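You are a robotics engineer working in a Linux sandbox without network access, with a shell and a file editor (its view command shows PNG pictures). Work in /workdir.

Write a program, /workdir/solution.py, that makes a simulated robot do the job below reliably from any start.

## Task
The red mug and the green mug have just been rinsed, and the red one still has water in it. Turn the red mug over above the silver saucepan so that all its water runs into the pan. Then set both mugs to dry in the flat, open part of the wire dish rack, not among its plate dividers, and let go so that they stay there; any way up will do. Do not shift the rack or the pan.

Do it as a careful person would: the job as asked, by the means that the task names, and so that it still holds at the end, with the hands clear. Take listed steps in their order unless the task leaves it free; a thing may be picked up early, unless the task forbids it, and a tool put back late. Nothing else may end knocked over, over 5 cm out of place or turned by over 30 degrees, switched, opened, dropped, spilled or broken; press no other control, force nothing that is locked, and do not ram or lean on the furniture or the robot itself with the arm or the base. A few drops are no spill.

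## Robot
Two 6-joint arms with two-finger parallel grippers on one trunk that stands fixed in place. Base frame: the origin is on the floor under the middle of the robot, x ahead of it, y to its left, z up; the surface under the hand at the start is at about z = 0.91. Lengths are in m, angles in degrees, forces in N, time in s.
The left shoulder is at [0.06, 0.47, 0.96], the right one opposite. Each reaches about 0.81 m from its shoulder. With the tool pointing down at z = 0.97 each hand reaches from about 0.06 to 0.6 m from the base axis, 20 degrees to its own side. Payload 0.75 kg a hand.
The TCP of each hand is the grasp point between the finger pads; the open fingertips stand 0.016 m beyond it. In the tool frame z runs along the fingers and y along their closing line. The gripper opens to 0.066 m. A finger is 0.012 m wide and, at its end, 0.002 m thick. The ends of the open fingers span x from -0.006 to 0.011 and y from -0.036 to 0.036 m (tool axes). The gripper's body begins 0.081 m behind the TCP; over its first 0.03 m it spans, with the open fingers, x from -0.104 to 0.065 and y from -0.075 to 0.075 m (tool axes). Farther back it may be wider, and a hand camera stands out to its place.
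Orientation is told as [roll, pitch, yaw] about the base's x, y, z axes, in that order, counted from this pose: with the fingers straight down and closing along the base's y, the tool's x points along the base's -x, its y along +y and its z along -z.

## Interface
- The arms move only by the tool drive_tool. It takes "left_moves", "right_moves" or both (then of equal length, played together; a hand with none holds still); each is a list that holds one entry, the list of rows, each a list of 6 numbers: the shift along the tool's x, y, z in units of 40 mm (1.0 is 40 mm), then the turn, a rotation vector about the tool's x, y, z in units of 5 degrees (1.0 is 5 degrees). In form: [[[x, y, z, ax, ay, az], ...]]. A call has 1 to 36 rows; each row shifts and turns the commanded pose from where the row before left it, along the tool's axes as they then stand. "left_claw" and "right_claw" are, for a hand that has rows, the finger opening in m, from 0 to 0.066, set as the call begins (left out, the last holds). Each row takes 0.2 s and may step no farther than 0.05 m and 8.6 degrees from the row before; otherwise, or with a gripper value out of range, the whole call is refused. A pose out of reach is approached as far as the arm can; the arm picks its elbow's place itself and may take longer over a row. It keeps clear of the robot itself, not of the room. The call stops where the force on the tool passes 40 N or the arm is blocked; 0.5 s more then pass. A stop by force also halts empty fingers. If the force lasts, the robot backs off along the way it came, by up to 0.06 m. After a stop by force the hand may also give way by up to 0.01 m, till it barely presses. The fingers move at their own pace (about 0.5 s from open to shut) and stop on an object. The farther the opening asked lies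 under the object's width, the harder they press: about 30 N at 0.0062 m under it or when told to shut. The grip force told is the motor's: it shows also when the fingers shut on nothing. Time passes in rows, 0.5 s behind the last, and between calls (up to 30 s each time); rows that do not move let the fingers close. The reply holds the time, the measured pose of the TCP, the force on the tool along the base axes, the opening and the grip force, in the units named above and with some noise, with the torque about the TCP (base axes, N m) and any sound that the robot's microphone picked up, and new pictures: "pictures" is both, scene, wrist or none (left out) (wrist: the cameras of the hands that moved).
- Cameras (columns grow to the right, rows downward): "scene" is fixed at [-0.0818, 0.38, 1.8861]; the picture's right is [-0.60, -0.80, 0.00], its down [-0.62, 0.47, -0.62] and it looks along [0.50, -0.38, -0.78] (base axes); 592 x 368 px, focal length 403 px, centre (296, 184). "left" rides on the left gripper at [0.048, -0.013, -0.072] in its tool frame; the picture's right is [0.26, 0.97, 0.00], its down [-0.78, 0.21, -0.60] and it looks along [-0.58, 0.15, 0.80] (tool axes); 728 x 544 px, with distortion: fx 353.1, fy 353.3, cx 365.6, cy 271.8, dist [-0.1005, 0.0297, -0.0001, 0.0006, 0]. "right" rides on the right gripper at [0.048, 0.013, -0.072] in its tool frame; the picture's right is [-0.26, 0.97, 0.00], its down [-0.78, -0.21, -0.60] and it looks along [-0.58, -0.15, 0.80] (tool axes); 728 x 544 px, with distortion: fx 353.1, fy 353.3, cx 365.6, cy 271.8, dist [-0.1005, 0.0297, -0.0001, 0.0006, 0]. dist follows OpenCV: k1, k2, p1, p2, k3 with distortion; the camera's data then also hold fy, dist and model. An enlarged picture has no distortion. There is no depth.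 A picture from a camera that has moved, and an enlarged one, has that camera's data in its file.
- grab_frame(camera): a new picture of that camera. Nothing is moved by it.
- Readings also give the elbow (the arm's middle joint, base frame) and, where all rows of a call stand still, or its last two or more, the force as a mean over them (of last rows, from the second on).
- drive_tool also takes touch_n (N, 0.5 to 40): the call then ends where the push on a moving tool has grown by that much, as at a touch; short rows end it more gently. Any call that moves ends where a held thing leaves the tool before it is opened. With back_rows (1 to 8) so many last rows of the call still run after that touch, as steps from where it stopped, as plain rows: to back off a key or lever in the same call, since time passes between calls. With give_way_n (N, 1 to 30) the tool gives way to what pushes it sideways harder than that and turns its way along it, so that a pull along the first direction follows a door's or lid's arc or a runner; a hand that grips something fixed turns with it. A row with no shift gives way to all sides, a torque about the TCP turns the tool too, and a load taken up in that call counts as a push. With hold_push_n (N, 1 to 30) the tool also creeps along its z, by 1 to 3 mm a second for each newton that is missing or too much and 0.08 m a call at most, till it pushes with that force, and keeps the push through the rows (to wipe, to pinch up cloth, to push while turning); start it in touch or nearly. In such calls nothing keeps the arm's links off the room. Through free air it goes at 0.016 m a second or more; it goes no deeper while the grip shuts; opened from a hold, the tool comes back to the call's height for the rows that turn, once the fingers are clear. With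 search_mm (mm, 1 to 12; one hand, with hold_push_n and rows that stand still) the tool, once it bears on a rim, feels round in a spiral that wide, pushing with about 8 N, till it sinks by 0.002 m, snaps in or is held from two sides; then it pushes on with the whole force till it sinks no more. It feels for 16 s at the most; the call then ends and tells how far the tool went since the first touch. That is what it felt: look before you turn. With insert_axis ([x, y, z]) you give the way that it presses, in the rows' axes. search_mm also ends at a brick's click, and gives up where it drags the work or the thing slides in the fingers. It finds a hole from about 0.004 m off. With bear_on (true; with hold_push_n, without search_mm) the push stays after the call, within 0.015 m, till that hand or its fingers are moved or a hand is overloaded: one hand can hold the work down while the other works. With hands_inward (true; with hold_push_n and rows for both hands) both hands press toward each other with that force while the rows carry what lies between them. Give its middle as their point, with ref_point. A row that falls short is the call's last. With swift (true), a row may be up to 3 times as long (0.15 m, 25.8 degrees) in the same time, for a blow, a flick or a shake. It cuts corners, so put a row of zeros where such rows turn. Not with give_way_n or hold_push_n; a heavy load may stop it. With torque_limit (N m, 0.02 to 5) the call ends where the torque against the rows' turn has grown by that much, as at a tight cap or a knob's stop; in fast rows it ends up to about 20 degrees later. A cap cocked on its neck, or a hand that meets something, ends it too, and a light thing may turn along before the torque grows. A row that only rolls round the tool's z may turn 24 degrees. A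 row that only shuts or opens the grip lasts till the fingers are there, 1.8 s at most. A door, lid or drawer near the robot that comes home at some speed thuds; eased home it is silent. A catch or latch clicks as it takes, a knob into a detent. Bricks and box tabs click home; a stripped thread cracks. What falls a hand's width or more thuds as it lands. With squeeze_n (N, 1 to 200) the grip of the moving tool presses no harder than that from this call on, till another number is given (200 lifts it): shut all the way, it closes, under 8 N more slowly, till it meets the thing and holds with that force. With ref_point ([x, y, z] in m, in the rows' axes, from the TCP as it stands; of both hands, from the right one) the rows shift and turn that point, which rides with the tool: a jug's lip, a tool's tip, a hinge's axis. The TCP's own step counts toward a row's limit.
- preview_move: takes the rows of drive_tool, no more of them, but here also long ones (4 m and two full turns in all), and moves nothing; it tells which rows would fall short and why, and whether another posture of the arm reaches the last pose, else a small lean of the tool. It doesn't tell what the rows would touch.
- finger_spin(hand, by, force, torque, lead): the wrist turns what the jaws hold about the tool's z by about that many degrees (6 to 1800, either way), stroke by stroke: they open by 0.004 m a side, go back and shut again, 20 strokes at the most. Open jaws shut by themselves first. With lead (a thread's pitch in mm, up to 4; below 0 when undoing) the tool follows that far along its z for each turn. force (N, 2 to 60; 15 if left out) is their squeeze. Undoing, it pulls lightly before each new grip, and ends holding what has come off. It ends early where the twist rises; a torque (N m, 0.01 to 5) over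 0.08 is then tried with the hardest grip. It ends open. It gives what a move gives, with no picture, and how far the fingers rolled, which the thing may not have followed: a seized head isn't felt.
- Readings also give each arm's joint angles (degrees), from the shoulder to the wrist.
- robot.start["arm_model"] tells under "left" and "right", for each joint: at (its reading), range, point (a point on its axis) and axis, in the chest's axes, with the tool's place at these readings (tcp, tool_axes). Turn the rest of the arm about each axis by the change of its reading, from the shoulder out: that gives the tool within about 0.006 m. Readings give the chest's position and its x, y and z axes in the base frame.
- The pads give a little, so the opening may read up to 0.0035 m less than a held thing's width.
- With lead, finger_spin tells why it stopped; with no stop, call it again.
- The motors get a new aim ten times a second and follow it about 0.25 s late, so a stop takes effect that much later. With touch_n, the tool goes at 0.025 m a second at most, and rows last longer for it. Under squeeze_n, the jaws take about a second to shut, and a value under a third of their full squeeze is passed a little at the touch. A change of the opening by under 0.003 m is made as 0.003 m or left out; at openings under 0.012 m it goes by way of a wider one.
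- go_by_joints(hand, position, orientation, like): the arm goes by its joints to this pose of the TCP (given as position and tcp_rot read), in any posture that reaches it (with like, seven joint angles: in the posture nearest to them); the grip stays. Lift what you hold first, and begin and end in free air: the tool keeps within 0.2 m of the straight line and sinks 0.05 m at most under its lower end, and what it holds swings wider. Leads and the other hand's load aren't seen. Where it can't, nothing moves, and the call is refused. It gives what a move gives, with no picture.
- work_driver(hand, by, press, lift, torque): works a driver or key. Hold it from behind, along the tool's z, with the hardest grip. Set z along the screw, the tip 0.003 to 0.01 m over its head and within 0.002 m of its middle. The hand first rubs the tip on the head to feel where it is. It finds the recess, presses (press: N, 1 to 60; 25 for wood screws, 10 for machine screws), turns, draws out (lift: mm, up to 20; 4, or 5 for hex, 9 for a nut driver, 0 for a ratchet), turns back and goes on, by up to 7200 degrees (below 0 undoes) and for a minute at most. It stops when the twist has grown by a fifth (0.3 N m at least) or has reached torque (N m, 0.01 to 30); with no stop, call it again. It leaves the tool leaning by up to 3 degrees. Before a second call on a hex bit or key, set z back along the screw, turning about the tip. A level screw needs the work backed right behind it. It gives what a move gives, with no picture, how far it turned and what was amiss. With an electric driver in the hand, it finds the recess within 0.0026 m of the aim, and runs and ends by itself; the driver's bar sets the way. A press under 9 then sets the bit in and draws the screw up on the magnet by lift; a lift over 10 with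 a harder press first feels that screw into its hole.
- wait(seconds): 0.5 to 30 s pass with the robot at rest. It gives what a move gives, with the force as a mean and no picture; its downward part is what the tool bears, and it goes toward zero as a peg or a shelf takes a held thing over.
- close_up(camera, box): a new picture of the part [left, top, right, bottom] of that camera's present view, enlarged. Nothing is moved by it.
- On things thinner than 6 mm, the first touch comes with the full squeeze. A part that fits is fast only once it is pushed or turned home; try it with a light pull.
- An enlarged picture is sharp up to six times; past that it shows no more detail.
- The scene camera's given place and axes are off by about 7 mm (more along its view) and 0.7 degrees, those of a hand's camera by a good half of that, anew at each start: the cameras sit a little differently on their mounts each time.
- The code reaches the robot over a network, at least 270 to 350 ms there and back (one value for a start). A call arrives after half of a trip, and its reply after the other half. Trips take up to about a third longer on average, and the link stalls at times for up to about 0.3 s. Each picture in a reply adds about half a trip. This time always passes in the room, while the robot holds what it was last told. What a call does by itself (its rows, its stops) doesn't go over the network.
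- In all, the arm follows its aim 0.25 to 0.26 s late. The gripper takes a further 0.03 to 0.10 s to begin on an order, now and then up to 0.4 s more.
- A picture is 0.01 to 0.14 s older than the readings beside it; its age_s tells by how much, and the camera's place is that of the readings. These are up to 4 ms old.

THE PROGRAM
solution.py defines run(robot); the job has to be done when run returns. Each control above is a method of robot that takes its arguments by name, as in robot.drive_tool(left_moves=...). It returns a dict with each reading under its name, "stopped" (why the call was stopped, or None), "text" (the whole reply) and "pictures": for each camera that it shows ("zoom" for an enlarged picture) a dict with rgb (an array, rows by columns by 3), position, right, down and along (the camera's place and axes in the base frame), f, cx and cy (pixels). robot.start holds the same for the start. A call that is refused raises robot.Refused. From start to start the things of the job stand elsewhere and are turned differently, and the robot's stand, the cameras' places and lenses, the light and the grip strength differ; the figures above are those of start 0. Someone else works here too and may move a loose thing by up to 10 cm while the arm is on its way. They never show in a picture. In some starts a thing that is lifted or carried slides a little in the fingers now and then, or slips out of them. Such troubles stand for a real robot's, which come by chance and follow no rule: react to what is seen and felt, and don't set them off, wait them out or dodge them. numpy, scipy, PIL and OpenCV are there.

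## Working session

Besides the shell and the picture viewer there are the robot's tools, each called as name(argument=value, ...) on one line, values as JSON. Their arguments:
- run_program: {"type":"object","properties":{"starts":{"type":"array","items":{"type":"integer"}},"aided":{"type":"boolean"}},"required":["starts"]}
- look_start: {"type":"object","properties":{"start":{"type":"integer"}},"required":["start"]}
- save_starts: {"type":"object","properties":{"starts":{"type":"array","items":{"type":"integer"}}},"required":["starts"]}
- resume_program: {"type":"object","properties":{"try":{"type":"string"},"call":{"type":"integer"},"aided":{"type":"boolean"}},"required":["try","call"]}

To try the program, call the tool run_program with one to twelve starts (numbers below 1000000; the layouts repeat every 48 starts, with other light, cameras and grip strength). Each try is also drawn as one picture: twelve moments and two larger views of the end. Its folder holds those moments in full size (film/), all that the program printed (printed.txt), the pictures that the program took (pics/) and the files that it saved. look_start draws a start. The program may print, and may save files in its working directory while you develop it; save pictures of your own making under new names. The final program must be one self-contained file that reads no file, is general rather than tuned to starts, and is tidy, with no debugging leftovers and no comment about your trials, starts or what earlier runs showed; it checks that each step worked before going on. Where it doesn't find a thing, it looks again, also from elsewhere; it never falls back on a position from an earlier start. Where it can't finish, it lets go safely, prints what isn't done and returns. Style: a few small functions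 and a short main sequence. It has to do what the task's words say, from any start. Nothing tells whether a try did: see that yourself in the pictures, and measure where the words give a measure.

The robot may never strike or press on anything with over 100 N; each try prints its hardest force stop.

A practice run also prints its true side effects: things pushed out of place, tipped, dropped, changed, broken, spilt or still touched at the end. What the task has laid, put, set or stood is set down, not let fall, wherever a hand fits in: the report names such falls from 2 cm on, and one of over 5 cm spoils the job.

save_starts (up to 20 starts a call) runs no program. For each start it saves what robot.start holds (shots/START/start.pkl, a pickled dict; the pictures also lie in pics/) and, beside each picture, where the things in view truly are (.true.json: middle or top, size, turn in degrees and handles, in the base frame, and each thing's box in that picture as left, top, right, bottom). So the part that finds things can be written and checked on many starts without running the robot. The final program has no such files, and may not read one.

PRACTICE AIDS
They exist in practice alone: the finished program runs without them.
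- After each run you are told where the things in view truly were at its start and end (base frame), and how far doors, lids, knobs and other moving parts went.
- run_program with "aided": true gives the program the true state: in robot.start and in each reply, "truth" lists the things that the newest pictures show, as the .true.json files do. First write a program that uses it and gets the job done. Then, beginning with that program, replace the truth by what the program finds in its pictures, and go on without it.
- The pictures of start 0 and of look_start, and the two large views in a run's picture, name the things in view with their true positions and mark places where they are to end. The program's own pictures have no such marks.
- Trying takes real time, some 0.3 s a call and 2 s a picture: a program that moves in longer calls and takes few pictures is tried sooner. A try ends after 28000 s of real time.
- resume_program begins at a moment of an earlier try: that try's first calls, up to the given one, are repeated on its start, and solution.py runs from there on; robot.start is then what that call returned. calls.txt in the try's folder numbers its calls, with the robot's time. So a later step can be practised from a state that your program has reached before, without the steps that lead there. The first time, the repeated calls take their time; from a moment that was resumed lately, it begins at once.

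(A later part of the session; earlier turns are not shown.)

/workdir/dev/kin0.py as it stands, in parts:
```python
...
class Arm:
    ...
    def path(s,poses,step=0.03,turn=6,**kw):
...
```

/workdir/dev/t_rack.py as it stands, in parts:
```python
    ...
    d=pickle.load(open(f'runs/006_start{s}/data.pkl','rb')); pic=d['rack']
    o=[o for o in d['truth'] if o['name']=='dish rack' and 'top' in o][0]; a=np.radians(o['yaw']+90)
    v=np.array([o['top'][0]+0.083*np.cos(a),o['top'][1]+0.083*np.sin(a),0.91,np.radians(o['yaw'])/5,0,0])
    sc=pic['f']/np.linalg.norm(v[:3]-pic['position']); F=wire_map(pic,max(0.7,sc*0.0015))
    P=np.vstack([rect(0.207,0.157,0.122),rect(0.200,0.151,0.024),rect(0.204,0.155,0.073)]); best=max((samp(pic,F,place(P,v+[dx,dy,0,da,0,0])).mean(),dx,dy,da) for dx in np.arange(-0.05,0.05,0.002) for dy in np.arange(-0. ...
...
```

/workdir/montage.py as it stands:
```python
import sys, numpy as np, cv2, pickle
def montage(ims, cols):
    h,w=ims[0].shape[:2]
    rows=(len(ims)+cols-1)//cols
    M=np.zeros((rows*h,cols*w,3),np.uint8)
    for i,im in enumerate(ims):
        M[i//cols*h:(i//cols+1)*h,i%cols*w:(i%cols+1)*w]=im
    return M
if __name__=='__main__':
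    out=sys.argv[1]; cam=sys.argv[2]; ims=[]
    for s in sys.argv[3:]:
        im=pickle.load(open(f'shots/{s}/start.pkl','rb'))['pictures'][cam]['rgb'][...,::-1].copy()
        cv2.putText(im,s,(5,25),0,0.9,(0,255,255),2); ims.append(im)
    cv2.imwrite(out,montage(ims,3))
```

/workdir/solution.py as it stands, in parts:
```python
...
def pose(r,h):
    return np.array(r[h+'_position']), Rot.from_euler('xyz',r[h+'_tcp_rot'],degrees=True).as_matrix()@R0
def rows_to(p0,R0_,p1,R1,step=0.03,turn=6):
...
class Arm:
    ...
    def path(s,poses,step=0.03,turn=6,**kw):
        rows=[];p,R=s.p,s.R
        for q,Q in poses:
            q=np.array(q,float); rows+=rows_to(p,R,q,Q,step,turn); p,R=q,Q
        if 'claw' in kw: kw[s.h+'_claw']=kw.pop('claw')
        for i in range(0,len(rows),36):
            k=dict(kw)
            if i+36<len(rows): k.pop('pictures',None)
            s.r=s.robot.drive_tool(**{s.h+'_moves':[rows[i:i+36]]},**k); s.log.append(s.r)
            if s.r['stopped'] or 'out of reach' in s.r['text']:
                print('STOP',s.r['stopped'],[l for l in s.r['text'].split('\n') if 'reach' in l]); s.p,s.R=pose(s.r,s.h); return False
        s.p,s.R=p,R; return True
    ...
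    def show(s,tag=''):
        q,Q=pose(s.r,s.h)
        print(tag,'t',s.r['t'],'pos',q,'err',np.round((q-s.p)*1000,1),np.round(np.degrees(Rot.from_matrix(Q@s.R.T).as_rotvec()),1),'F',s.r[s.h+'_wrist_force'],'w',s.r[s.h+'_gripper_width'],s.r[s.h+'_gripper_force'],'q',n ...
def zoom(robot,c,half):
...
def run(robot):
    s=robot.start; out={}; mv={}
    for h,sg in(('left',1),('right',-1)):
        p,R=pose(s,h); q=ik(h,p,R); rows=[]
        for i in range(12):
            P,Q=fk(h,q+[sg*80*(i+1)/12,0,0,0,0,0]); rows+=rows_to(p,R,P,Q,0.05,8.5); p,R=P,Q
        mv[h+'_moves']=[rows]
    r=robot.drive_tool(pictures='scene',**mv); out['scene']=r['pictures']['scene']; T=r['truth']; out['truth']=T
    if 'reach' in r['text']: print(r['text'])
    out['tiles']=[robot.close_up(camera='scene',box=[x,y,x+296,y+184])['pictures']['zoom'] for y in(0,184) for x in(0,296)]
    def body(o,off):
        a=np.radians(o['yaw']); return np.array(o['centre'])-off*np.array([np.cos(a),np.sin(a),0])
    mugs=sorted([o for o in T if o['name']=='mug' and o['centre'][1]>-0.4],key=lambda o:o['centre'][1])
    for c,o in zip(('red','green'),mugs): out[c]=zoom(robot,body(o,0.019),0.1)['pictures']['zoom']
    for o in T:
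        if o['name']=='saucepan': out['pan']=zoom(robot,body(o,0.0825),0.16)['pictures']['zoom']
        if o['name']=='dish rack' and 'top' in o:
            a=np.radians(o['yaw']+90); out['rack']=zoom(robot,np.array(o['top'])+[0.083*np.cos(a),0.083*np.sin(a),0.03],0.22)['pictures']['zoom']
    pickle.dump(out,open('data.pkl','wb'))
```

View /workdir/v/a.png

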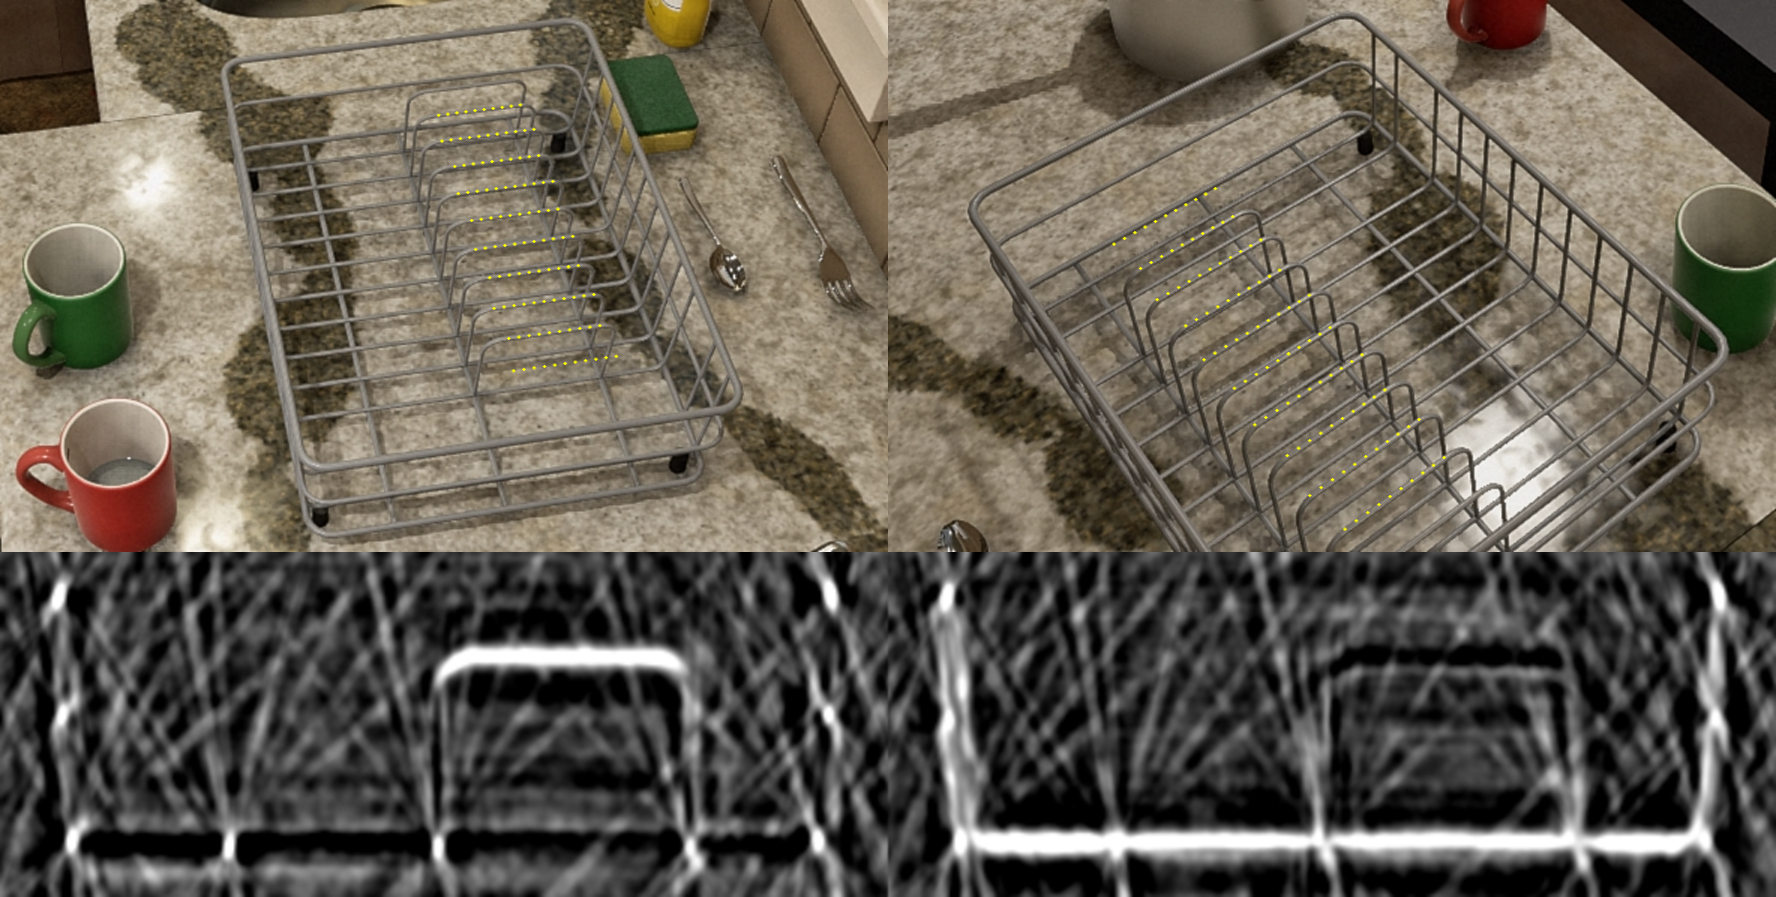

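```bash
cd /workdir; mkdir -p src; cat > src/a_geometry.py <<'E'
"""Empty the red mug into the saucepan, then stand the red and the green mug in the dish rack.

Poses are 4 x 4 matrices in the base frame; lengths are in metres and angles in degrees.
"""
from itertools import product

import cv2
import numpy as np
from scipy.ndimage import map_coordinates
from scipy.spatial.transform import Rotation

COUNTER = 0.91
MUG_R, MUG_H, MUG_WALL = 0.039, 0.095, 0.004
PAN_R, PAN_H = 0.09, 0.105
RACK_FLOOR, RACK_FLAT = 0.024, -0.08


# ---------------------------------------------------------------- geometry

def shift(x=0.0, y=0.0, z=0.0):
    pose = np.tile(np.eye(4), np.broadcast(x, y, z).shape + (1, 1))
    pose[..., 0, 3], pose[..., 1, 3], pose[..., 2, 3] = x, y, z
    return pose


def turn(axis, angle):
    i, j = {"x": (1, 2), "y": (2, 0), "z": (0, 1)}[axis]
    angle = np.radians(angle)
    pose = np.tile(np.eye(4), np.shape(angle) + (1, 1))
    pose[..., i, i] = pose[..., j, j] = np.cos(angle)
    pose[..., j, i], pose[..., i, j] = np.sin(angle), -np.sin(angle)
    return pose


def twist(step):
    """The pose for a shift and a rotation vector in radians."""
    pose = shift(*step[:3])
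    pose[:3, :3] = Rotation.from_rotvec(step[3:]).as_matrix()
    return pose


def untwist(pose):
    return np.r_[pose[:3, 3], Rotation.from_matrix(pose[:3, :3]).as_rotvec()]


def apply(pose, points):
    return np.asarray(points) @ np.swapaxes(pose[..., :3, :3], -1, -2) + pose[..., None, :3, 3]


def heading(pose):
    return np.degrees(np.arctan2(pose[..., 1, 0], pose[..., 0, 0]))


def tilt(pose):
    return np.degrees(np.arccos(np.clip(pose[..., 2, 2], -1, 1)))


def upright(x, y, yaw=0.0, z=COUNTER):
    return shift(x, y, z) @ turn("z", yaw)


def wrap(angle):
    return (angle + 180) % 360 - 180


def ring(radius, z, angles):
    angles = np.radians(angles)
    return np.stack(np.broadcast_arrays(radius * np.cos(angles), radius * np.sin(angles), z), -1)


def segment(a, b, spacing):
    return np.linspace(a, b, int(np.linalg.norm(np.subtract(b, a)) / spacing) + 2)


inv, norm = np.linalg.inv, np.linalg.norm


E
cat > src/b_vision.py <<'E'
# ---------------------------------------------------------------- pictures

class View:
    """A picture together with the camera that took it."""

    def __init__(self, picture):
        self.rgb = picture["rgb"].astype(np.float32)
        self.eye = np.array(picture["position"])
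        self.axes = np.array([picture["right"], picture["down"], picture["along"]])
        self.focal = np.array([picture["f"], picture.get("fy", picture["f"])])
        self.middle = np.array([picture["cx"], picture["cy"]]) - 0.5
        self.dist = picture.get("dist", np.zeros(5))

    def project(self, points):
        ray = (points - self.eye) @ self.axes.T
        flat = ray[..., :2] / np.maximum(ray[..., 2:], 1e-3)
        r2 = np.minimum((flat ** 2).sum(-1, keepdims=True), 4)
        return self.middle + self.focal * flat * (1 + self.dist[0] * r2 + self.dist[1] * r2 ** 2)

    def shows(self, points):
        pixels = self.project(points)
        return ((pixels >= 0) & (pixels < self.rgb.shape[1::-1])).all(-1)

    def sample(self, image, points):
        return lookup(image, self.project(points))

    def scale(self, point):
        """Pixels per metre at that point."""
        return self.focal[0] / norm(point - self.eye)


def lookup(image, pixels):
    return map_coordinates(image, [pixels[..., 1], pixels[..., 0]], order=1)


def blur(image, sigma):
    return cv2.GaussianBlur(image, (0, 0), sigma)


def floor_grid(around, span, step):
    """Points at the height of `around`, rows along y and columns along x."""
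    offsets = np.arange(-span, span + step / 2, step)
    return around + np.stack(np.broadcast_arrays(offsets, offsets[:, None], 0.0), -1)


def fit_outline(view, respond, outline, pose, slack, reaches):
    """Move `pose` till its outline lies on the picture's features.

    outline(eye) gives points, their tangents and a point on the inner side of each, in the thing's
    frame; respond(pixels) rates the pixels of short lines across the outline; slack is how far the
    pose is expected to be off (x, y, z, then degrees about them). Returns the pose, and the numbers
    of outline points that were matched and that lie in the picture.
    """
    prior, weight = pose, 1 / np.r_[slack[:3], np.radians(slack[3:])] ** 2
    for reach in reaches:
        points, tangents, inner = outline(apply(inv(pose), view.eye)[0])
        seen = view.shows(apply(pose, points))
        points, tangents, inner = points[seen], tangents[seen], inner[seen]
        if len(points) < 10:
            return prior, 0, len(points)
        pixels = view.project(apply(pose, points))
        along = view.project(apply(pose, points + 1e-4 * tangents)) - pixels
        across = along[:, ::-1] * [1, -1] / (norm(along, axis=1, keepdims=True) + 1e-9)
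        across *= np.where(((view.project(apply(pose, inner)) - pixels) * across).sum(1) < 0, -1, 1)[:, None]
        steps = np.arange(-reach, reach + 0.1, 0.25)
        response = respond(pixels[:, None] + steps[:, None] * across[:, None], across[:, None])
        best = (response * (1 - 0.3 * (steps / reach) ** 2)).argmax(1)
        offset, strength = steps[best], np.clip(response[np.arange(len(best)), best], 0, 1)
        strength = strength * (np.abs(offset) < reach) * (strength > 0.3)
        slopes = np.stack([((view.project(apply(pose @ twist(1e-5 * axis), points)) - pixels) * across).sum(1) / 1e-5
                           for axis in np.eye(6)], 1)
        step, drift = np.zeros(6), untwist(inv(prior) @ pose)
        for width in np.geomspace(reach, max(reach / 4, 0.7), 5):
            trust = 0.1 * strength / (1 + ((offset - slopes @ step) / width) ** 2) ** 2
            step = np.linalg.solve(slopes.T * trust @ slopes + np.diag(weight), slopes.T @ (trust * offset) - weight * drift)
        pose = pose @ twist(step)
    return pose, int(((strength > 0) & (np.abs(offset - slopes @ step) < 1.5)).sum()), len(points)


def onto_plane(view, pose, height, level):
    """Slide a pose along the line of sight till it stands on `level`; `height` is its best seen height."""
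    ray = apply(pose, [0, 0, height])[0] - view.eye
    x, y, _ = view.eye + ray * (level + height - view.eye[2]) / ray[2]
    return upright(x, y, heading(pose), level)


# ---------------------------------------------------------------- mugs

HANDLE = np.array([[0.040, 0, 0.079], [0.050, 0, 0.081], [0.060, 0, 0.079], [0.068, 0, 0.072], [0.072, 0, 0.063],
                   [0.072, 0, 0.053], [0.068, 0, 0.043], [0.060, 0, 0.034], [0.050, 0, 0.028], [0.040, 0, 0.025]])
LIP_R, LIP_Z, FOOT_R, FOOT_Z = 0.0372, 0.0948, 0.038, 0.004


def glaze(view, colour):
    """How much each pixel looks like the mug's outside, from 0 to 1."""
    r, g, b = np.moveaxis(blur(view.rgb, 0.7), 2, 0)
    if colour == "red":
        return np.clip(((r - np.maximum(g, b)) / (r + g + 25) - 0.10) / 0.22, 0, 1)
    return np.clip(((g - np.maximum(r, b)) / (r + g + 25) + 0.01) / 0.11, 0, 1)


def mug_outline(eye):
    facing = np.degrees(np.arctan2(eye[1], eye[0]))
    half = np.degrees(np.arccos(min(1, MUG_R / np.hypot(*eye[:2]))))
    curves = []
    for radius, z, angles, inward in (
            (LIP_R, LIP_Z, np.arange(0, 360, 4), (0.002, 0)),
            (MUG_R - 0.0003, MUG_H - 0.001, np.arange(half + 5, 355 - half, 5), (-0.002, 0)),
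            (FOOT_R, FOOT_Z, np.arange(8 - half, half - 8, 5), (0, 0.005))):
        angles = angles + facing
        curves.append([ring(radius, z, angles), ring(1, 0, angles + 90), ring(radius + inward[0], z + inward[1], angles)])
    heights = np.linspace(0.01, MUG_H - 0.005, 28)
    for angle in (facing - half, facing + half) if half > 20 else ():
        curves.append([ring(MUG_R, heights, angle), ring(0, 1 + 0 * heights, angle), ring(MUG_R - 0.005, heights, angle)])
    return [np.vstack(part) for part in zip(*curves)]


def fit_mug(view, colour, pose, slack):
    image = glaze(view, colour)
    scale = view.scale(apply(pose, [0, 0, MUG_H])[0])

    def respond(pixels, across):
        return (lookup(image, pixels + across) - lookup(image, pixels - across)) / 0.6

    reaches = [max(2.5, scale * metres) for metres in (0.008, 0.006, 0.004, 0.003, 0.002, 0.0015, 0.001, 0.001)]
    return fit_outline(view, respond, mug_outline, pose, slack, reaches)


def search_mug(view, colour, around, span):
    """The most mug-like place near `around`: a coloured wall under a pale opening. Returns pose and score."""
    image, light = glaze(view, colour), view.rgb.min(2)
    grid = floor_grid(around, span, 0.005).reshape(-1, 3)
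    toward = view.eye - grid
    poses = shift(*grid.T) @ turn("z", np.degrees(np.arctan2(toward[:, 1], toward[:, 0])))
    wall = np.vstack([ring(MUG_R, z, np.arange(-50, 51, 25)) for z in (0.03, 0.055, 0.075, 0.088)])
    opening = ring(0.024, MUG_H, np.arange(0, 360, 45))
    beside = np.vstack([ring(MUG_R + 0.012, z, [-90, 90]) for z in (0.04, 0.065, 0.09)])
    wall, opening, beside = (apply(poses, part) for part in (wall, opening, beside))
    coloured = view.sample(image, wall).sum(1) / np.maximum(view.shows(wall).sum(1), 12)
    pale = (np.clip(view.sample(light, opening) / 50, 0, 1) * (1 - view.sample(image, opening))).mean(1)
    score = coloured * pale * (1 - view.sample(image, beside).mean(1))
    return shift(*grid[score.argmax()]), score.max()


def aim_handle(view, colour, pose, known=None):
    """Turn a mug's pose about its axis so that x points to the handle. Returns the pose and the evidence for it."""
    image, lit = glaze(view, colour), (view.rgb.max(2) > 45).astype(np.float32)
    yaws = np.arange(0, 360, 2.0)
    bar = np.vstack([segment(a, b, 0.004) + [0, side, 0] for a, b in zip(HANDLE, HANDLE[1:]) for side in (-0.004, 0.004)])
    points = apply(turn("z", yaws), bar)
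    sight = apply(inv(pose), view.eye)[0] - points
    free = np.ones(points.shape[:2], bool)
    for z in np.linspace(0, MUG_H, 20):
        crossing = points + sight * (z - points[..., 2:]) / sight[..., 2:]
        free &= np.hypot(crossing[..., 0], crossing[..., 1]) > MUG_R + 0.002
    points = apply(pose, points.reshape(-1, 3)).reshape(points.shape)
    coloured = view.sample(image, points)
    score = ((coloured - 0.4 * np.maximum(coloured, view.sample(lit, points))) * free).mean(1)
    score = np.convolve(np.r_[score[-2:], score, score[:2]], np.ones(5) / 5, "valid")
    if known is not None:
        score = score + 0.02 * np.cos(np.radians(yaws + heading(pose) - known))
    return pose @ turn("z", yaws[score.argmax()]), score.max()


# ---------------------------------------------------------------- saucepan

PAN_HANDLE = segment([0.10, 0, 0.098], [0.25, 0, 0.128], 0.01)


def edge_field(view, sigma):
    """Brightness gradient, scaled so that a clear edge has length 1."""
    light = blur(np.log(view.rgb.mean(2) + 15), sigma)
    gy, gx = np.gradient(light * sigma / 0.06)
    size = np.sqrt(1 + gx ** 2 + gy ** 2)
    return gx / size, gy / size


def edge_match(view, field, points, tangents):
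    """From 1 where the picture has an edge along the tangent to -1 where it has one across it."""
    pixels = view.project(points)
    along = view.project(points + 1e-3 * tangents) - pixels
    along /= norm(along, axis=-1, keepdims=True) + 1e-9
    gx, gy = (lookup(part, pixels) for part in field)
    return (gx * along[..., 1] - gy * along[..., 0]) ** 2 - (gx * along[..., 0] + gy * along[..., 1]) ** 2


def search_pan(view, around, span):
    """The place near `around` where a colourless round rim of the pan's size shows best."""
    field = edge_field(view, max(0.8, 0.002 * view.scale(around)))
    angles = np.arange(0, 360, 7.5)
    grid = floor_grid(around, span, 0.005).reshape(-1, 1, 3)
    rim = edge_match(view, field, grid + ring(PAN_R - 0.001, PAN_H, angles), ring(1, 0, angles + 90))
    chroma = (view.rgb.max(2) - view.rgb.min(2)) / (view.rgb.max(2) + 20)
    tinted = view.sample(chroma, grid + ring(0.06, PAN_H, angles[::4])).mean(1)
    score = rim.mean(1) - np.maximum(tinted - 0.25, 0)
    return shift(*grid[score.argmax(), 0]), score.max()


def fit_pan(view, pose, slack):
    scale = view.scale(pose[:3, 3])
    gx, gy = edge_field(view, max(0.8, 0.0012 * scale))
    angles = np.arange(0, 360, 3)
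    rim = ring(PAN_R - 0.001, PAN_H, angles), ring(1, 0, angles + 90), ring(0.08, PAN_H, angles)

    def respond(pixels, across):
        return (lookup(gx, pixels) * across[..., 0] + lookup(gy, pixels) * across[..., 1]) ** 2

    return fit_outline(view, respond, lambda eye: rim, pose, slack, [max(2.5, scale * m) for m in (0.008, 0.005, 0.004, 0.003)])


def aim_pan_handle(view, pose):
    field = edge_field(view, max(0.8, 0.002 * view.scale(pose[:3, 3])))
    poses = pose @ turn("z", np.arange(0, 360, 1.0))
    sides = [np.max([edge_match(view, field, apply(poses, PAN_HANDLE + [0, side * half, 0]), poses[:, None, :3, 0])
                     for half in (0.007, 0.01)], 0).mean(1) for side in (-1, 1)]
    return poses[(sides[0] + sides[1] + np.minimum(*sides)).argmax()]


# ---------------------------------------------------------------- dish rack
# Its frame: x along the long side, y from the flat part toward the plate dividers.

def rack_wires():
    wires = []
    for x, y, z in ((0.206, 0.1565, 0.122), (0.204, 0.1555, 0.0735), (0.200, 0.151, 0.022)):
        wires += [([0.025 - x, s * y, z], [x - 0.025, s * y, z]) for s in (-1, 1)]
        wires += [([s * x, 0.025 - y, z], [s * x, y - 0.025, z]) for s in (-1, 1)]
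    wires += [([x, -0.135, 0.022], [x, 0.135, 0.022]) for x in (*np.linspace(-0.1735, 0.0945, 10), 0.144, 0.1735)]
    wires += [([-0.19, y, 0.0195], [0.19, y, 0.0195]) for y in (-0.0875, -0.003, 0.0995)]
    wires += [([x, 0.012, 0.097], [x, 0.088, 0.097]) for x in np.linspace(-0.167, 0.101, 10)]
    return np.array(wires)


def wire_points(spacing):
    runs = [segment(a, b, spacing) for a, b in rack_wires()]
    return np.vstack(runs), np.vstack([np.tile((run[-1] - run[0]) / norm(run[-1] - run[0]), (len(run), 1)) for run in runs])


def wire_field(view, near):
    """Thin lines that are greyer than the warm counter around them, from -1 to 1."""
    sigma = max(0.7, 0.0015 * view.scale(near))
    cool = (view.rgb[..., 2] - view.rgb[..., 0]) / (view.rgb[..., 2] + view.rgb[..., 0] + 20)
    line = blur(cool, sigma) - blur(cool, 2.5 * sigma)
    return np.tanh(line / np.sqrt(blur(line ** 2, 6 * sigma) + 0.003 ** 2))


def search_rack(view, around, span, yaws):
    """Match the wires, layer by layer, at every place near `around` and every yaw. Returns pose and score."""
    step, margin = 0.003, 88
    image, points = wire_field(view, around), wire_points(step)[0]
    grid = floor_grid(around, span + margin * step, step)
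    layers = np.round(points[:, 2] / 0.01)
    plans = {layer: view.sample(image, grid + [0, 0, points[layers == layer, 2].mean()]) for layer in set(layers)}
    best = -1, None
    for yaw in yaws:
        cells = np.round(apply(turn("z", yaw), points) / step).astype(int) + margin
        score = 0
        for layer, plan in plans.items():
            stencil = np.zeros((2 * margin + 1,) * 2, np.float32)
            stencil[cells[layers == layer, 1], cells[layers == layer, 0]] = 1 / len(points)
            score = score + cv2.matchTemplate(plan, stencil, cv2.TM_CCORR)
        if score.max() > best[0]:
            x, y, z = grid[margin:, margin:][np.unravel_index(score.argmax(), score.shape)]
            best = score.max(), upright(x, y, yaw, z)
    return best[1], best[0]


def fit_rack(view, pose, slack):
    image, (points, tangents) = wire_field(view, pose[:3, 3]), wire_points(0.006)
    reaches = [max(2, view.scale(pose[:3, 3]) * metres) for metres in (0.006, 0.005, 0.004, 0.003, 0.003)]
    return fit_outline(view, lambda pixels, _: lookup(image, pixels), lambda eye: (points, tangents, points), pose, slack, reaches)


E
cat > dev/lib.py <<'E'
import glob,sys,pickle,json,time
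sys.path.insert(0,'/workdir')
from montage import montage
for _f in sorted(glob.glob('/workdir/src/*.py')): exec(compile(open(_f).read(),_f,'exec'))
np.set_printoptions(suppress=True,linewidth=200,precision=3)
def load(path):
    d=json.load(open(path.replace('.png','.json')))
    d={k:(np.array(v,float) if isinstance(v,list) else v) for k,v in d.items()}
    d['rgb']=cv2.imread(path)[...,::-1].copy(); return d
def canvas(v,k=1): return cv2.resize(v.rgb[...,::-1].astype(np.uint8),None,fx=k,fy=k,interpolation=cv2.INTER_CUBIC)
def dots(im,v,P,col=(0,255,255),k=1,r=1):
    for u in (v.project(P)+0.5)*k-0.5:
        if (np.abs(u)<5000).all(): cv2.circle(im,tuple((u*16).astype(int)),int(16*r),col,-1,cv2.LINE_AA,4)
def draw_mug(im,v,T,k=1,col=(0,255,255)):
    dots(im,v,apply(T,mug_outline(apply(inv(T),v.eye)[0])[0]),col,k,0.7); dots(im,v,apply(T,HANDLE),(255,255,0),k,1.5)
def true_things(T):
    out={}
    mugs=sorted([o for o in T if o['name']=='mug' and o['centre'][1]>-0.4],key=lambda o:o['centre'][1])
    for c,o in zip(('red','green'),mugs): out[c]=upright(*o['centre'][:2],o['yaw'])@shift(-0.019)
    for o in T:
        if o['name']=='saucepan': out['pan']=upright(*o['centre'][:2],o['yaw'])@shift(-0.0825)
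        if o['name']=='dish rack' and 'top' in o: out['rack']=upright(*o['top'][:2],o['yaw'])@shift(0,0.083)
    return out
def start_truth(s):
    T=[]
    for k in (s,s%48,s%48+48):
        try: T=json.load(open(f'/workdir/shots/{k}/pics/000_scene.true.json'))['things']
        except FileNotFoundError: continue
        t=true_things(T)
        if len(t)==4: return t
    return t
def diff(A,B): return np.round(np.r_[(A[:3,3]-B[:3,3])*1000,wrap(heading(A)-heading(B))]).astype(int)
E
cat > dev/t_coarse.py <<'E'
exec(open('/workdir/dev/lib.py').read())
C=np.array([0.55,0.0,COUNTER])
for s in map(int,sys.argv[1:]):
    v=View(pickle.load(open(f'shots/{s}/start.pkl','rb'))['pictures']['scene']); tr=start_truth(s); o=[]
    t=time.time()
    for c in('red','green'):
        T,sc=search_mug(v,c,C,0.5); o.append(f'{c} {sc:.2f} {diff(T,tr[c])[:2]}')
    t1=time.time()
    T,sc=search_pan(v,C,0.5); T=aim_pan_handle(v,T); o.append(f'pan {sc:.2f} {diff(T,tr["pan"])[[0,1,3]]}')
    t2=time.time()
    T,sc=search_rack(v,C,0.4,np.arange(0,360,1.5)); o.append(f'rack {sc:.2f} {diff(T,tr.get("rack",T))[[0,1,3]]}')
    print(s,*o,np.round([t1-t,t2-t1,time.time()-t2],1),flush=True)
E
python3 dev/t_coarse.py 0 1 2 9
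```

```text
0 red 0.93 [23  5] green 0.97 [19  5] pan 0.35 [28  4  1] rack 0.44 [ 28 -24   0] [0.8 1.  2.7]
1 red 0.75 [-12 -21] green 0.93 [-11 -22] pan 0.75 [-10 -41   1] rack 0.25 [-7 10  0] [0.9 0.9 2.1]
2 red 0.81 [ 7 -7] green 0.96 [ 7 -4] pan 0.45 [10  1 -1] rack 0.54 [6 2 0] [1.  1.  1.8]
9 red 0.75 [-5 -1] green 0.67 [516  65] pan 0.51 [-5 -5 -1] rack 0.44 [ -7 -12   0] [0.7 0.8 1.7]
```

```bash
cd /workdir; (python3 dev/t_coarse.py $(seq 0 29) > /tmp/c1.txt &  python3 dev/t_coarse.py $(seq 30 59) > /tmp/c2.txt; wait); cat /tmp/c1.txt /tmp/c2.txt | sed 's/\[[0-9. ]*\]$//; s/  */ /g'
```

```text
0 red 0.93 [23 5] green 0.97 [19 5] pan 0.35 [28 4 1] rack 0.44 [ 28 -24 0] 
1 red 0.75 [-12 -21] green 0.93 [-11 -22] pan 0.75 [-10 -41 1] rack 0.25 [-7 10 0] 
2 red 0.81 [ 7 -7] green 0.96 [ 7 -4] pan 0.45 [10 1 -1] rack 0.54 [6 2 0] 
3 red 0.91 [-5 5] green 0.89 [-7 8] pan 0.51 [-5 4 1] rack 0.51 [-7 3 0] 
4 red 0.71 [ 18 -14] green 0.90 [13 -4] pan 0.42 [ 17 -20 -1] rack 0.41 [ 19 -15 0] 
5 red 0.99 [17 4] green 0.89 [10 9] pan 0.47 [16 -7 0] rack 0.41 [13 0 0] 
6 red 0.94 [ 4 11] green 0.77 [2 5] pan 0.53 [0 1 6] rack 0.41 [0 4 0] 
7 red 0.89 [-23 9] green 0.98 [-19 13] pan 0.51 [-13 14 -1] rack 0.27 [-19 -10 0] 
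8 red 0.90 [8 7] green 0.88 [538 61] pan 0.41 [10 13 0] rack 0.48 [2 1 1] 
9 red 0.75 [-5 -1] green 0.67 [516 65] pan 0.51 [-5 -5 -1] rack 0.44 [ -7 -12 0] 
10 red 0.82 [-12 3] green 0.91 [-10 10] pan 0.60 [-6 1 1] rack 0.24 [-7 6 0] 
11 red 0.83 [10 -2] green 0.98 [21 -5] pan 0.59 [15 1 1] rack 0.19 [ 10 102 2] 
12 red 0.75 [ -5 -10] green 0.99 [-3 -8] pan 0.48 [ 1 5 -2] rack 0.42 [-7 3 2] 
13 red 0.88 [-7 -3] green 0.73 [ -1 -11] pan 0.51 [ 0 -13 -1] rack 0.29 [-1 -9 0] 
14 red 1.00 [ 9 11] green 0.67 [ 7 26] pan 0.50 [11 6 -1] rack 0.21 [ 9 32 179] 
15 red 0.97 [10 13] green 0.83 [11 13] pan 0.66 [1 6 5] rack 0.37 [4 8 0] 
16 red 0.89 [-9 7] green 0.86 [474 72] pan 0.43 [-4 -5 0] rack 0.46 [-8 0 0] 
17 red 0.97 [-6 5] green 0.94 [-7 -1] pan 0.62 [-11 -1 0] rack 0.38 [-10 -1 0] 
18 red 1.00 [17 -1] green 0.77 [19 -3] pan 0.58 [ 28 -8 -149] rack 0.19 [28 23 0] 
19 red 0.88 [-21 0] green 0.78 [-13 -3] pan 0.50 [-16 -4 1] rack 0.34 [0 0 0] 
20 red 0.81 [13 6] green 1.00 [18 6] pan 0.52 [16 6 1] rack 0.40 [15 6 0] 
21 red 0.99 [0 6] green 0.90 [2 0] pan 0.48 [12 -6 -5] rack 0.40 [5 5 0] 
22 red 0.88 [ 9 16] green 0.89 [534 84] pan 0.46 [12 12 2] rack 0.40 [ 4 18 0] 
23 red 0.80 [-10 9] green 0.89 [-7 5] pan 0.51 [-9 5 1] rack 0.49 [-13 6 0] 
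24 red 0.90 [9 1] green 0.81 [10 1] pan 0.62 [ 3 -7 1] rack 0.34 [ 4 -1 0] 
25 red 0.88 [9 1] green 0.97 [12 2] pan 0.59 [ 13 -10 1] rack 0.37 [15 2 0] 
26 red 0.90 [ -3 -15] green 0.98 [ 1 -25] pan 0.51 [ 4 -15 -1] rack 0.45 [ -1 -19 0] 
27 red 0.83 [ 5 -11] green 0.90 [ 4 -10] pan 0.41 [-433 -165 -124] rack 0.49 [ 2 -9 0] 
28 red 0.97 [-1 -8] green 0.97 [ 1 -1] pan 0.56 [-4 -5 -1] rack 0.36 [ -2 -12 0] 
29 red 0.94 [-9 6] green 0.99 [-14 12] pan 0.49 [-6 7 -1] rack 0.23 [-6 13 0] 
30 red 0.99 [-10 -2] green 0.72 [2 2] pan 0.44 [-4 -7 -3] rack 0.50 [-2 -1 0] 
31 red 1.00 [0 9] green 1.00 [ 2 16] pan 0.45 [2 7 1] rack 0.24 [ 4 -72 0] 
32 red 0.95 [-10 -27] green 0.97 [-15 -35] pan 0.52 [ -9 -20 1] rack 0.39 [-17 -28 0] 
33 red 0.95 [-11 5] green 0.84 [-8 3] pan 0.32 [ -9 -10 0] rack 0.50 [-5 -3 -2] 
34 red 0.86 [-2 -7] green 0.83 [-5 -5] pan 0.49 [ 0 -2 -2] rack 0.59 [-5 -4 0] 
35 red 0.91 [ -9 -10] green 0.82 [1 2] pan 0.64 [ -9 -18 -2] rack 0.36 [-5 21 0] 
36 red 0.99 [-1 -3] green 0.96 [ 3 -3] pan 0.58 [ 8 -9 -1] rack 0.29 [ 2 28 0] 
37 red 0.96 [-11 6] green 0.87 [-5 7] pan 0.55 [-9 -8 -5] rack 0.41 [-7 -2 0] 
38 red 0.92 [-9 -1] green 1.00 [-12 0] pan 0.51 [-3 0 1] rack 0.41 [-11 2 0] 
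39 red 0.90 [15 2] green 0.92 [15 5] pan 0.53 [16 5 -1] rack 0.27 [20 4 0] 
40 red 0.83 [12 -1] green 0.99 [13 6] pan 0.30 [112 637 -7] rack 0.24 [ 19 -18 0] 
41 red 0.87 [ 4 -3] green 0.86 [7 0] pan 0.47 [ 10 -11 0] rack 0.42 [ 4 -11 -1] 
42 red 1.00 [ 2 21] green 0.96 [-3 26] pan 0.40 [10 19 -2] rack 0.22 [10 60 0] 
43 red 0.90 [ 6 -3] green 0.77 [-1 -6] pan 0.56 [ 3 -11 -4] rack 0.22 [ 0 -7 0] 
44 red 0.87 [-14 0] green 1.00 [-9 -2] pan 0.53 [-7 2 0] rack 0.24 [-15 -26 2] 
45 red 0.84 [-2 12] green 0.94 [5 4] pan 0.54 [ 5 -2 0] rack 0.33 [2 3 0] 
46 red 0.88 [-9 17] green 0.99 [-5 8] pan 0.58 [ 1 9 -4] rack 0.41 [0 0 0] 
47 red 0.95 [12 5] green 0.74 [603 75] pan 0.39 [11 3 -2] rack 0.35 [ 9 -6 0] 
48 red 0.97 [8 5] green 0.91 [539 105] pan 0.50 [13 -6 0] rack 0.40 [10 -3 0] 
49 red 0.87 [-2 -6] green 0.97 [ -6 -12] pan 0.57 [ 0 -1 3] rack 0.49 [-4 -5 1] 
50 red 0.81 [ -8 -22] green 0.91 [ -3 -29] pan 0.58 [ -5 -24 -2] rack 0.43 [ -3 -25 0] 
51 red 0.98 [ -5 -10] green 0.90 [-7 -7] pan 0.63 [ -5 -16 -5] rack 0.40 [-4 -6 0] 
52 red 0.74 [8 1] green 1.00 [13 -4] pan 0.54 [12 0 0] rack 0.27 [13 0 2] 
53 red 0.95 [-8 9] green 0.83 [-15 9] pan 0.49 [-9 8 1] rack 0.24 [-11 -45 0] 
54 red 0.71 [-21 6] green 0.86 [-18 15] pan 0.54 [-15 6 -2] rack 0.30 [-18 7 0] 
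55 red 0.96 [-8 -6] green 0.92 [-9 -2] pan 0.53 [-8 -6 3] rack 0.25 [-7 -1 0] 
56 red 0.83 [ 3 -8] green 0.96 [ 3 -4] pan 0.53 [ 15 -17 0] rack 0.27 [14 -8 1] 
57 red 0.96 [-20 -1] green 0.99 [-19 5] pan 0.58 [-15 5 -1] rack 0.43 [-19 3 0] 
58 red 0.92 [ 13 -22] green 0.93 [ 10 -25] pan 0.56 [ 4 -9 -1] rack 0.31 [ 5 -12 0] 
59 red 0.81 [ 0 18] green 0.99 [ 1 20] pan 0.51 [ 5 16 0] rack 0.19 [ 7 -6 0] 
```

```bash
cd /workdir; cat > src/c_arm.py <<'E'
# ---------------------------------------------------------------- arms
# Joints: base yaw, upper arm and forearm from the vertical, forearm roll, wrist bend, tool roll.

UPPER_ARM, FOREARM, HAND = 0.3059, 0.300, 0.1997
DOWN = turn("y", 180)
ROW_SHIFT, ROW_TURN = 0.04, np.radians(5)


def forward(shoulder, joints):
    yaw, upper, fore, roll, bend, spin = np.moveaxis(joints, -1, 0)
    elbow = shift(*shoulder) @ turn("z", yaw) @ turn("y", upper) @ shift(z=UPPER_ARM) @ turn("y", fore - upper)
    return elbow @ shift(z=FOREARM) @ turn("z", roll) @ turn("y", bend) @ turn("z", spin) @ shift(z=HAND)


def inverse(shoulder, tool):
    """Joints for tool poses, and how far each is from the nearest limit (below 0: out of reach)."""
    x, y, z = np.moveaxis(tool[..., :3, 3] - HAND * tool[..., :3, 2] - shoulder, -1, 0)
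    out, far = np.hypot(x, y), np.sqrt(x * x + y * y + z * z)

    def corner(a, b, opposite):
        return np.degrees(np.arccos(np.clip((a * a + b * b - opposite ** 2) / (2 * a * b), -1, 1)))

    yaw = np.degrees(np.arctan2(y, x))
    upper = np.degrees(np.arctan2(out, z)) - corner(UPPER_ARM, far, FOREARM)
    elbow = 180 - corner(UPPER_ARM, FOREARM, far)
    wrist = turn("y", -upper - elbow) @ turn("z", -yaw) @ tool
    roll = np.degrees(np.arctan2(wrist[..., 1, 2], wrist[..., 0, 2]))
    spin = np.degrees(np.arctan2(wrist[..., 2, 1], -wrist[..., 2, 0]))
    bend = tilt(wrist)
    room = np.min([110 - np.abs(yaw), upper + 35, 78 - upper, elbow - 8, 140 - elbow,
                   172 - np.abs(roll), 172 - np.abs(spin), bend - 10, 124 - bend], 0)
    return np.stack([yaw, upper, upper + elbow, roll, bend, spin], -1), room


def between(a, b, metres, degrees):
    """Poses from a (left out) straight to b, in steps no longer than these."""
    step = untwist(inv(a) @ b)
    count = max(1, int(np.ceil(max(norm(step[:3]) / metres, np.degrees(norm(step[3:])) / degrees))))
    return [a @ twist(step * (i + 1) / count) for i in range(count)]


class Arm:
    def __init__(self, robot, side):
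        self.robot, self.side = robot, side
        self.shoulder = np.add(robot.start["arm_model"][side]["point"][1], robot.start["chest position"])
        self.read(robot.start)
        self.aim = self.tool

    def read(self, reply):
        self.reply = reply
        roll, pitch, yaw = reply[self.side + "_tcp_rot"]
        self.tool = shift(*reply[self.side + "_position"]) @ turn("z", yaw) @ turn("y", pitch) @ turn("x", roll) @ DOWN
        self.width = reply[self.side + "_gripper_width"]

    def follow(self, poses, metres=0.03, degrees=6.0, claw=None, **options):
        """Drive through the poses. False if the arm was stopped or fell short on the way."""
        path = [self.aim]
        for pose in poses:
            path += between(path[-1], pose, metres, degrees)
        rows = [(untwist(inv(a) @ b) / np.repeat([ROW_SHIFT, ROW_TURN], 3)).tolist() for a, b in zip(path, path[1:])]
        if claw is not None:
            options[self.side + "_claw"] = claw
        for first in range(0, len(rows), 36):
            self.read(self.robot.drive_tool(**{self.side + "_moves": [rows[first:first + 36]]}, **options))
            if self.reply["stopped"] or "out of reach" in self.reply["text"]:
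                self.aim = self.tool
                return False
        self.aim = path[-1]
        return True

    def swing(self, target, **options):
        a, b = inverse(self.shoulder, np.array([self.aim, target]))[0]
        return self.follow(forward(self.shoulder, np.linspace(a, b, int(np.abs(b - a).max() / 5) + 2)[1:]), **options)

    def look(self):
        return View(self.robot.grab_frame(camera=self.side)["pictures"][self.side])


E
cat > dev/exp_grip.py <<'E'
import pickle
np.set_printoptions(suppress=True,linewidth=200,precision=1)
def pinch(azimuth,side,lean,depth,ahead):
    return turn("z",azimuth)@shift(ahead,side*np.sqrt(0.037**2-ahead**2*0.5),MUG_H-depth)@turn("y",-lean)@DOWN@shift(-0.0025,0,-0.016)
def d6(A,B):
    s=untwist(inv(A)@B); return np.r_[s[:3]*1000,np.degrees(s[3:])]
def rel(A,B):
    a,b=A@shift(z=MUG_H),B@shift(z=MUG_H); D=inv(a)@b
    return np.r_[D[:3,3]*1000,np.degrees(D[:2,2])]
LOG=[]
def see(A,colour,T,slack,tag):
    r=A.robot.grab_frame(camera=A.side); v=View(r['pictures'][A.side])
    F,n,m=fit_mug(v,colour,T,slack); LOG.append((tag,r['pictures'][A.side],F,A.tool,r.get('truth')))
    tr=[o for o in r.get('truth',[]) if o['name']=='mug' and norm(np.array(o['centre'])-apply(F,[0,0,0.047])[0])<0.06]
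    print('  ',tag,n,m,'vs prior',rel(T,F),'pos',np.round(F[:3,3]*1000),'tilt %.1f'%tilt(F),'w',A.width,A.reply[A.side+'_gripper_force'],'lag',d6(A.aim,A.tool),[(o['centre'],o['yaw'],o['tilt']) for o in tr])
    return F
def run(robot):
    A=Arm(robot,'left')
    o=sorted([o for o in robot.start['truth'] if o['name']=='mug' and o['centre'][1]>-0.4],key=lambda o:o['centre'][1])[1]
    T=upright(*o['centre'][:2],o['yaw'])@shift(-0.019); T=shift(*T[:3,3])
    for lean,depth,ahead in [(45,0.02,0.014),(45,0.028,0.018),(30,0.03,0.013),(55,0.018,0.017),(45,0.02,0.006),(0,0.032,0.0)]:
        print(lean,depth,ahead)
        G=pinch(-40,-1,lean,depth,ahead)
        A.swing(T@shift(z=0.03)@G@shift(z=-0.06),claw=0.04)
        v=A.look(); T0,sc=search_mug(v,'green',T[:3,3],0.05)
        F=see(A,'green',T0,[0.02,0.02,0.02,5,5,0.01],'far')
        A.follow([F@shift(z=0.02)@G@shift(z=-0.025)])
        F=see(A,'green',F,[0.01,0.01,0.01,3,3,0.01],'near')
        lag=inv(A.tool)@A.aim
        A.follow([F@shift(z=0.01)@G@lag,F@G@lag],metres=0.01)
        F=see(A,'green',F,[0.005,0.005,0.005,2,2,0.01],'at'); print('   grasp err',d6(F@G,A.tool))
        A.follow([A.aim]*4,claw=0.0)
        F=see(A,'green',F,[0.005,0.005,0.005,3,3,0.01],'shut'); H=inv(A.tool)@F; base=A.aim
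        A.follow([shift(z=0.10)@base],metres=0.02)
        F=see(A,'green',A.tool@H,[0.008,0.008,0.008,8,8,0.01],'lift')
        up=A.aim
        A.follow([up@turn('z',-100)])
        F=see(A,'green',A.tool@H,[0.008,0.008,0.008,8,8,0.01],'roll')
        A.follow([up])
        F=see(A,'green',A.tool@H,[0.008,0.008,0.008,8,8,0.01],'back')
        A.follow([shift(z=0.02)@base]); ok=A.follow([shift(z=-0.015)@base],metres=0.005,touch_n=6)
        print('   down',ok,A.reply['stopped'],d6(base,A.tool),A.reply['left_wrist_force'])
        A.follow([A.aim]*3,claw=0.035)
        A.follow([shift(z=0.04)@A.aim@shift(z=-0.02)])
        pickle.dump(LOG,open('log.pkl','wb'))
E
cat src/[abc]_*.py dev/exp_grip.py > solution.py
```

```text
(no output)
```

run_program(starts=[12], aided=true)

```text
start 12: the program ran to its end; ended at 174 s after 114 calls; force stops 0; side effects: none; picture: runs/007_start12/film.png
truly, at the start (base frame, m): mug middle [0.361, -0.196, 0.957], turned -177.0 degrees; saucepan middle [0.652, -0.3, 0.977], turned 0.0 degrees; dish rack top [0.587, 0.05, 0.934], turned -90.0 degrees; mug middle [0.402, 0.173, 0.957], turned -1.0 degrees; tumbler middle [0.6, -0.525, 0.956], turned -90.0 degrees; mug middle [0.61, -0.66, 0.957], turned -120.0 degrees
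truly, at the end (base frame, m): mug middle [0.361, -0.196, 0.957], turned -177.0 degrees; saucepan middle [0.652, -0.3, 0.977], turned 0.0 degrees; dish rack top [0.587, 0.05, 0.934], turned -90.0 degrees; mug middle [0.451, 0.078, 0.957], turned -91.0 degrees; dish rack middle [0.67, 0.05, 0.973], turned -90.0 degrees; tumbler middle [0.6, -0.525, 0.956], turned -90.0 degrees; mug middle [0.61, -0.66, 0.957], turned -120.0 degrees
 -0.8] pos [463. 108. 905.] tilt 1.3 w 0.0402 0.2 lag [-8.6  2.2 -5.2 -0.1  0.3 -0.5] [([0.456, 0.084, 0.957], -95.0, 0)]
   grasp err [-7.8 -2.3 -3.5  0.5 -1.2 -0.7]
   shut 54 186 vs prior [-3.  -5.   1.5 -2.3 -2.8] pos [464. 108. 907.] tilt 4.3 w 0.0074 32.5 lag [-7.9  2.9 -4.5 -0.1  0.1 -0.3] [([0.454, 0.081, 0.958], -95.0, 3)]
   lift 64 186 vs prior [ 0.   1.2 -1.1 -0.5  5. ] pos [461. 104. 972.] tilt 1.4 w 0.007 32.0 lag [15.5  2.8 20.2 -0.7  3.7 -0.6] [([0.455, 0.08, 1.023], -95.0, 1)]
   roll 54 186 vs prior [ 0.1  0.5 -3.2  0.2  4.9] pos [ 418.    3. 1003.] tilt 61.8 w 0.007 31.7 lag [-4.5 11.2 17.  -3.3 -1.1  0.6] [([0.429, 0.036, 1.034], -6.0, 64)]
   back 66 187 vs prior [-0.2  0.5 -1.9 -1.   5.1] pos [462. 102. 978.] tilt 0.9 w 0.007 32.5 lag [10.4  2.4 15.8 -0.5  3.1 -0.8] [([0.455, 0.079, 1.029], -95.0, 0)]
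   down False stopped in row 6 (left hand): the force on the tool changed by as much as was asked; the commanded pose now lies on the row's line, as far along as the tool got [-8.2  1.1 -6.8 -0.3  0.8 -0.2] [-5.5, 6.5, -4.8]
0 0.032 0.0
   far 126 214 vs prior [ 13.4 -23.5  -2.1   0.9   0.3] pos [445.  99. 908.] tilt 1.0 w 0.0398 0.0 lag [ 1.3  0.6 -6.   0.1 -0.5 -0.2] [([0.453, 0.077, 0.957], -96.0, 0)]
   near 139 214 vs prior [ 5.7  0.9  1.   0.2 -0.7] pos [450. 101. 909.] tilt 1.2 w 0.0398 0.0 lag [ 0.  0.  0.  0. -0.  0.] [([0.453, 0.077, 0.957], -96.0, 0)]
   at 58 176 vs prior [ 4.1 -1.1 -1.3  0.6 -0.1] pos [453. 100. 907.] tilt 1.8 w 0.0398 0.1 lag [-0.4 -1.1 24.2  0.   2.2 -0.1] [([0.453, 0.077, 0.957], -96.0, 0)]
   grasp err [ 3.1 -2.6 23.2 -0.3  1.7 -0.1]
   shut 48 181 vs prior [-4.7 -4.5  1.3 -0.2 -2.8] pos [449. 100. 909.] tilt 3.6 w 0.0039 32.4 lag [ 0.3 -0.3 23.8  0.   2.3 -0.1] [([0.449, 0.075, 0.958], -92.0, 3)]
   lift 63 180 vs prior [-0.3  0.2 -1.5  0.4 -0.5] pos [447. 103. 965.] tilt 2.6 w 0.0039 31.6 lag [ 0.  0.  0. -0.  0.  0.] [([0.448, 0.076, 1.015], -91.0, 2)]
   roll 66 176 vs prior [-0.6  0.8  3.4 -2.  -1.1] pos [392.  94. 953.] tilt 7.9 w 0.0035 31.6 lag [ 0.2 -2.3 20.4 -2.  -0.5  0.3] [([0.413, 0.084, 0.997], 9.0, 2)]
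   back 53 176 vs prior [-0.6  0.1  2.6 -1.9 -1.1] pos [450. 104. 958.] tilt 4.0 w 0.0035 32.0 lag [-1.2 -0.1 11.7 -0.1  1.3 -0.2] [([0.448, 0.076, 1.005], -91.0, 3)]
   down False stopped in row 7 (left hand): the force on the tool changed by as much as was asked; the commanded pose now lies on the row's line, as far along as the tool got [-1.   0.4 24.2 -0.1  0.7 -0.3] [18.7, -19.4, 12.9]
```

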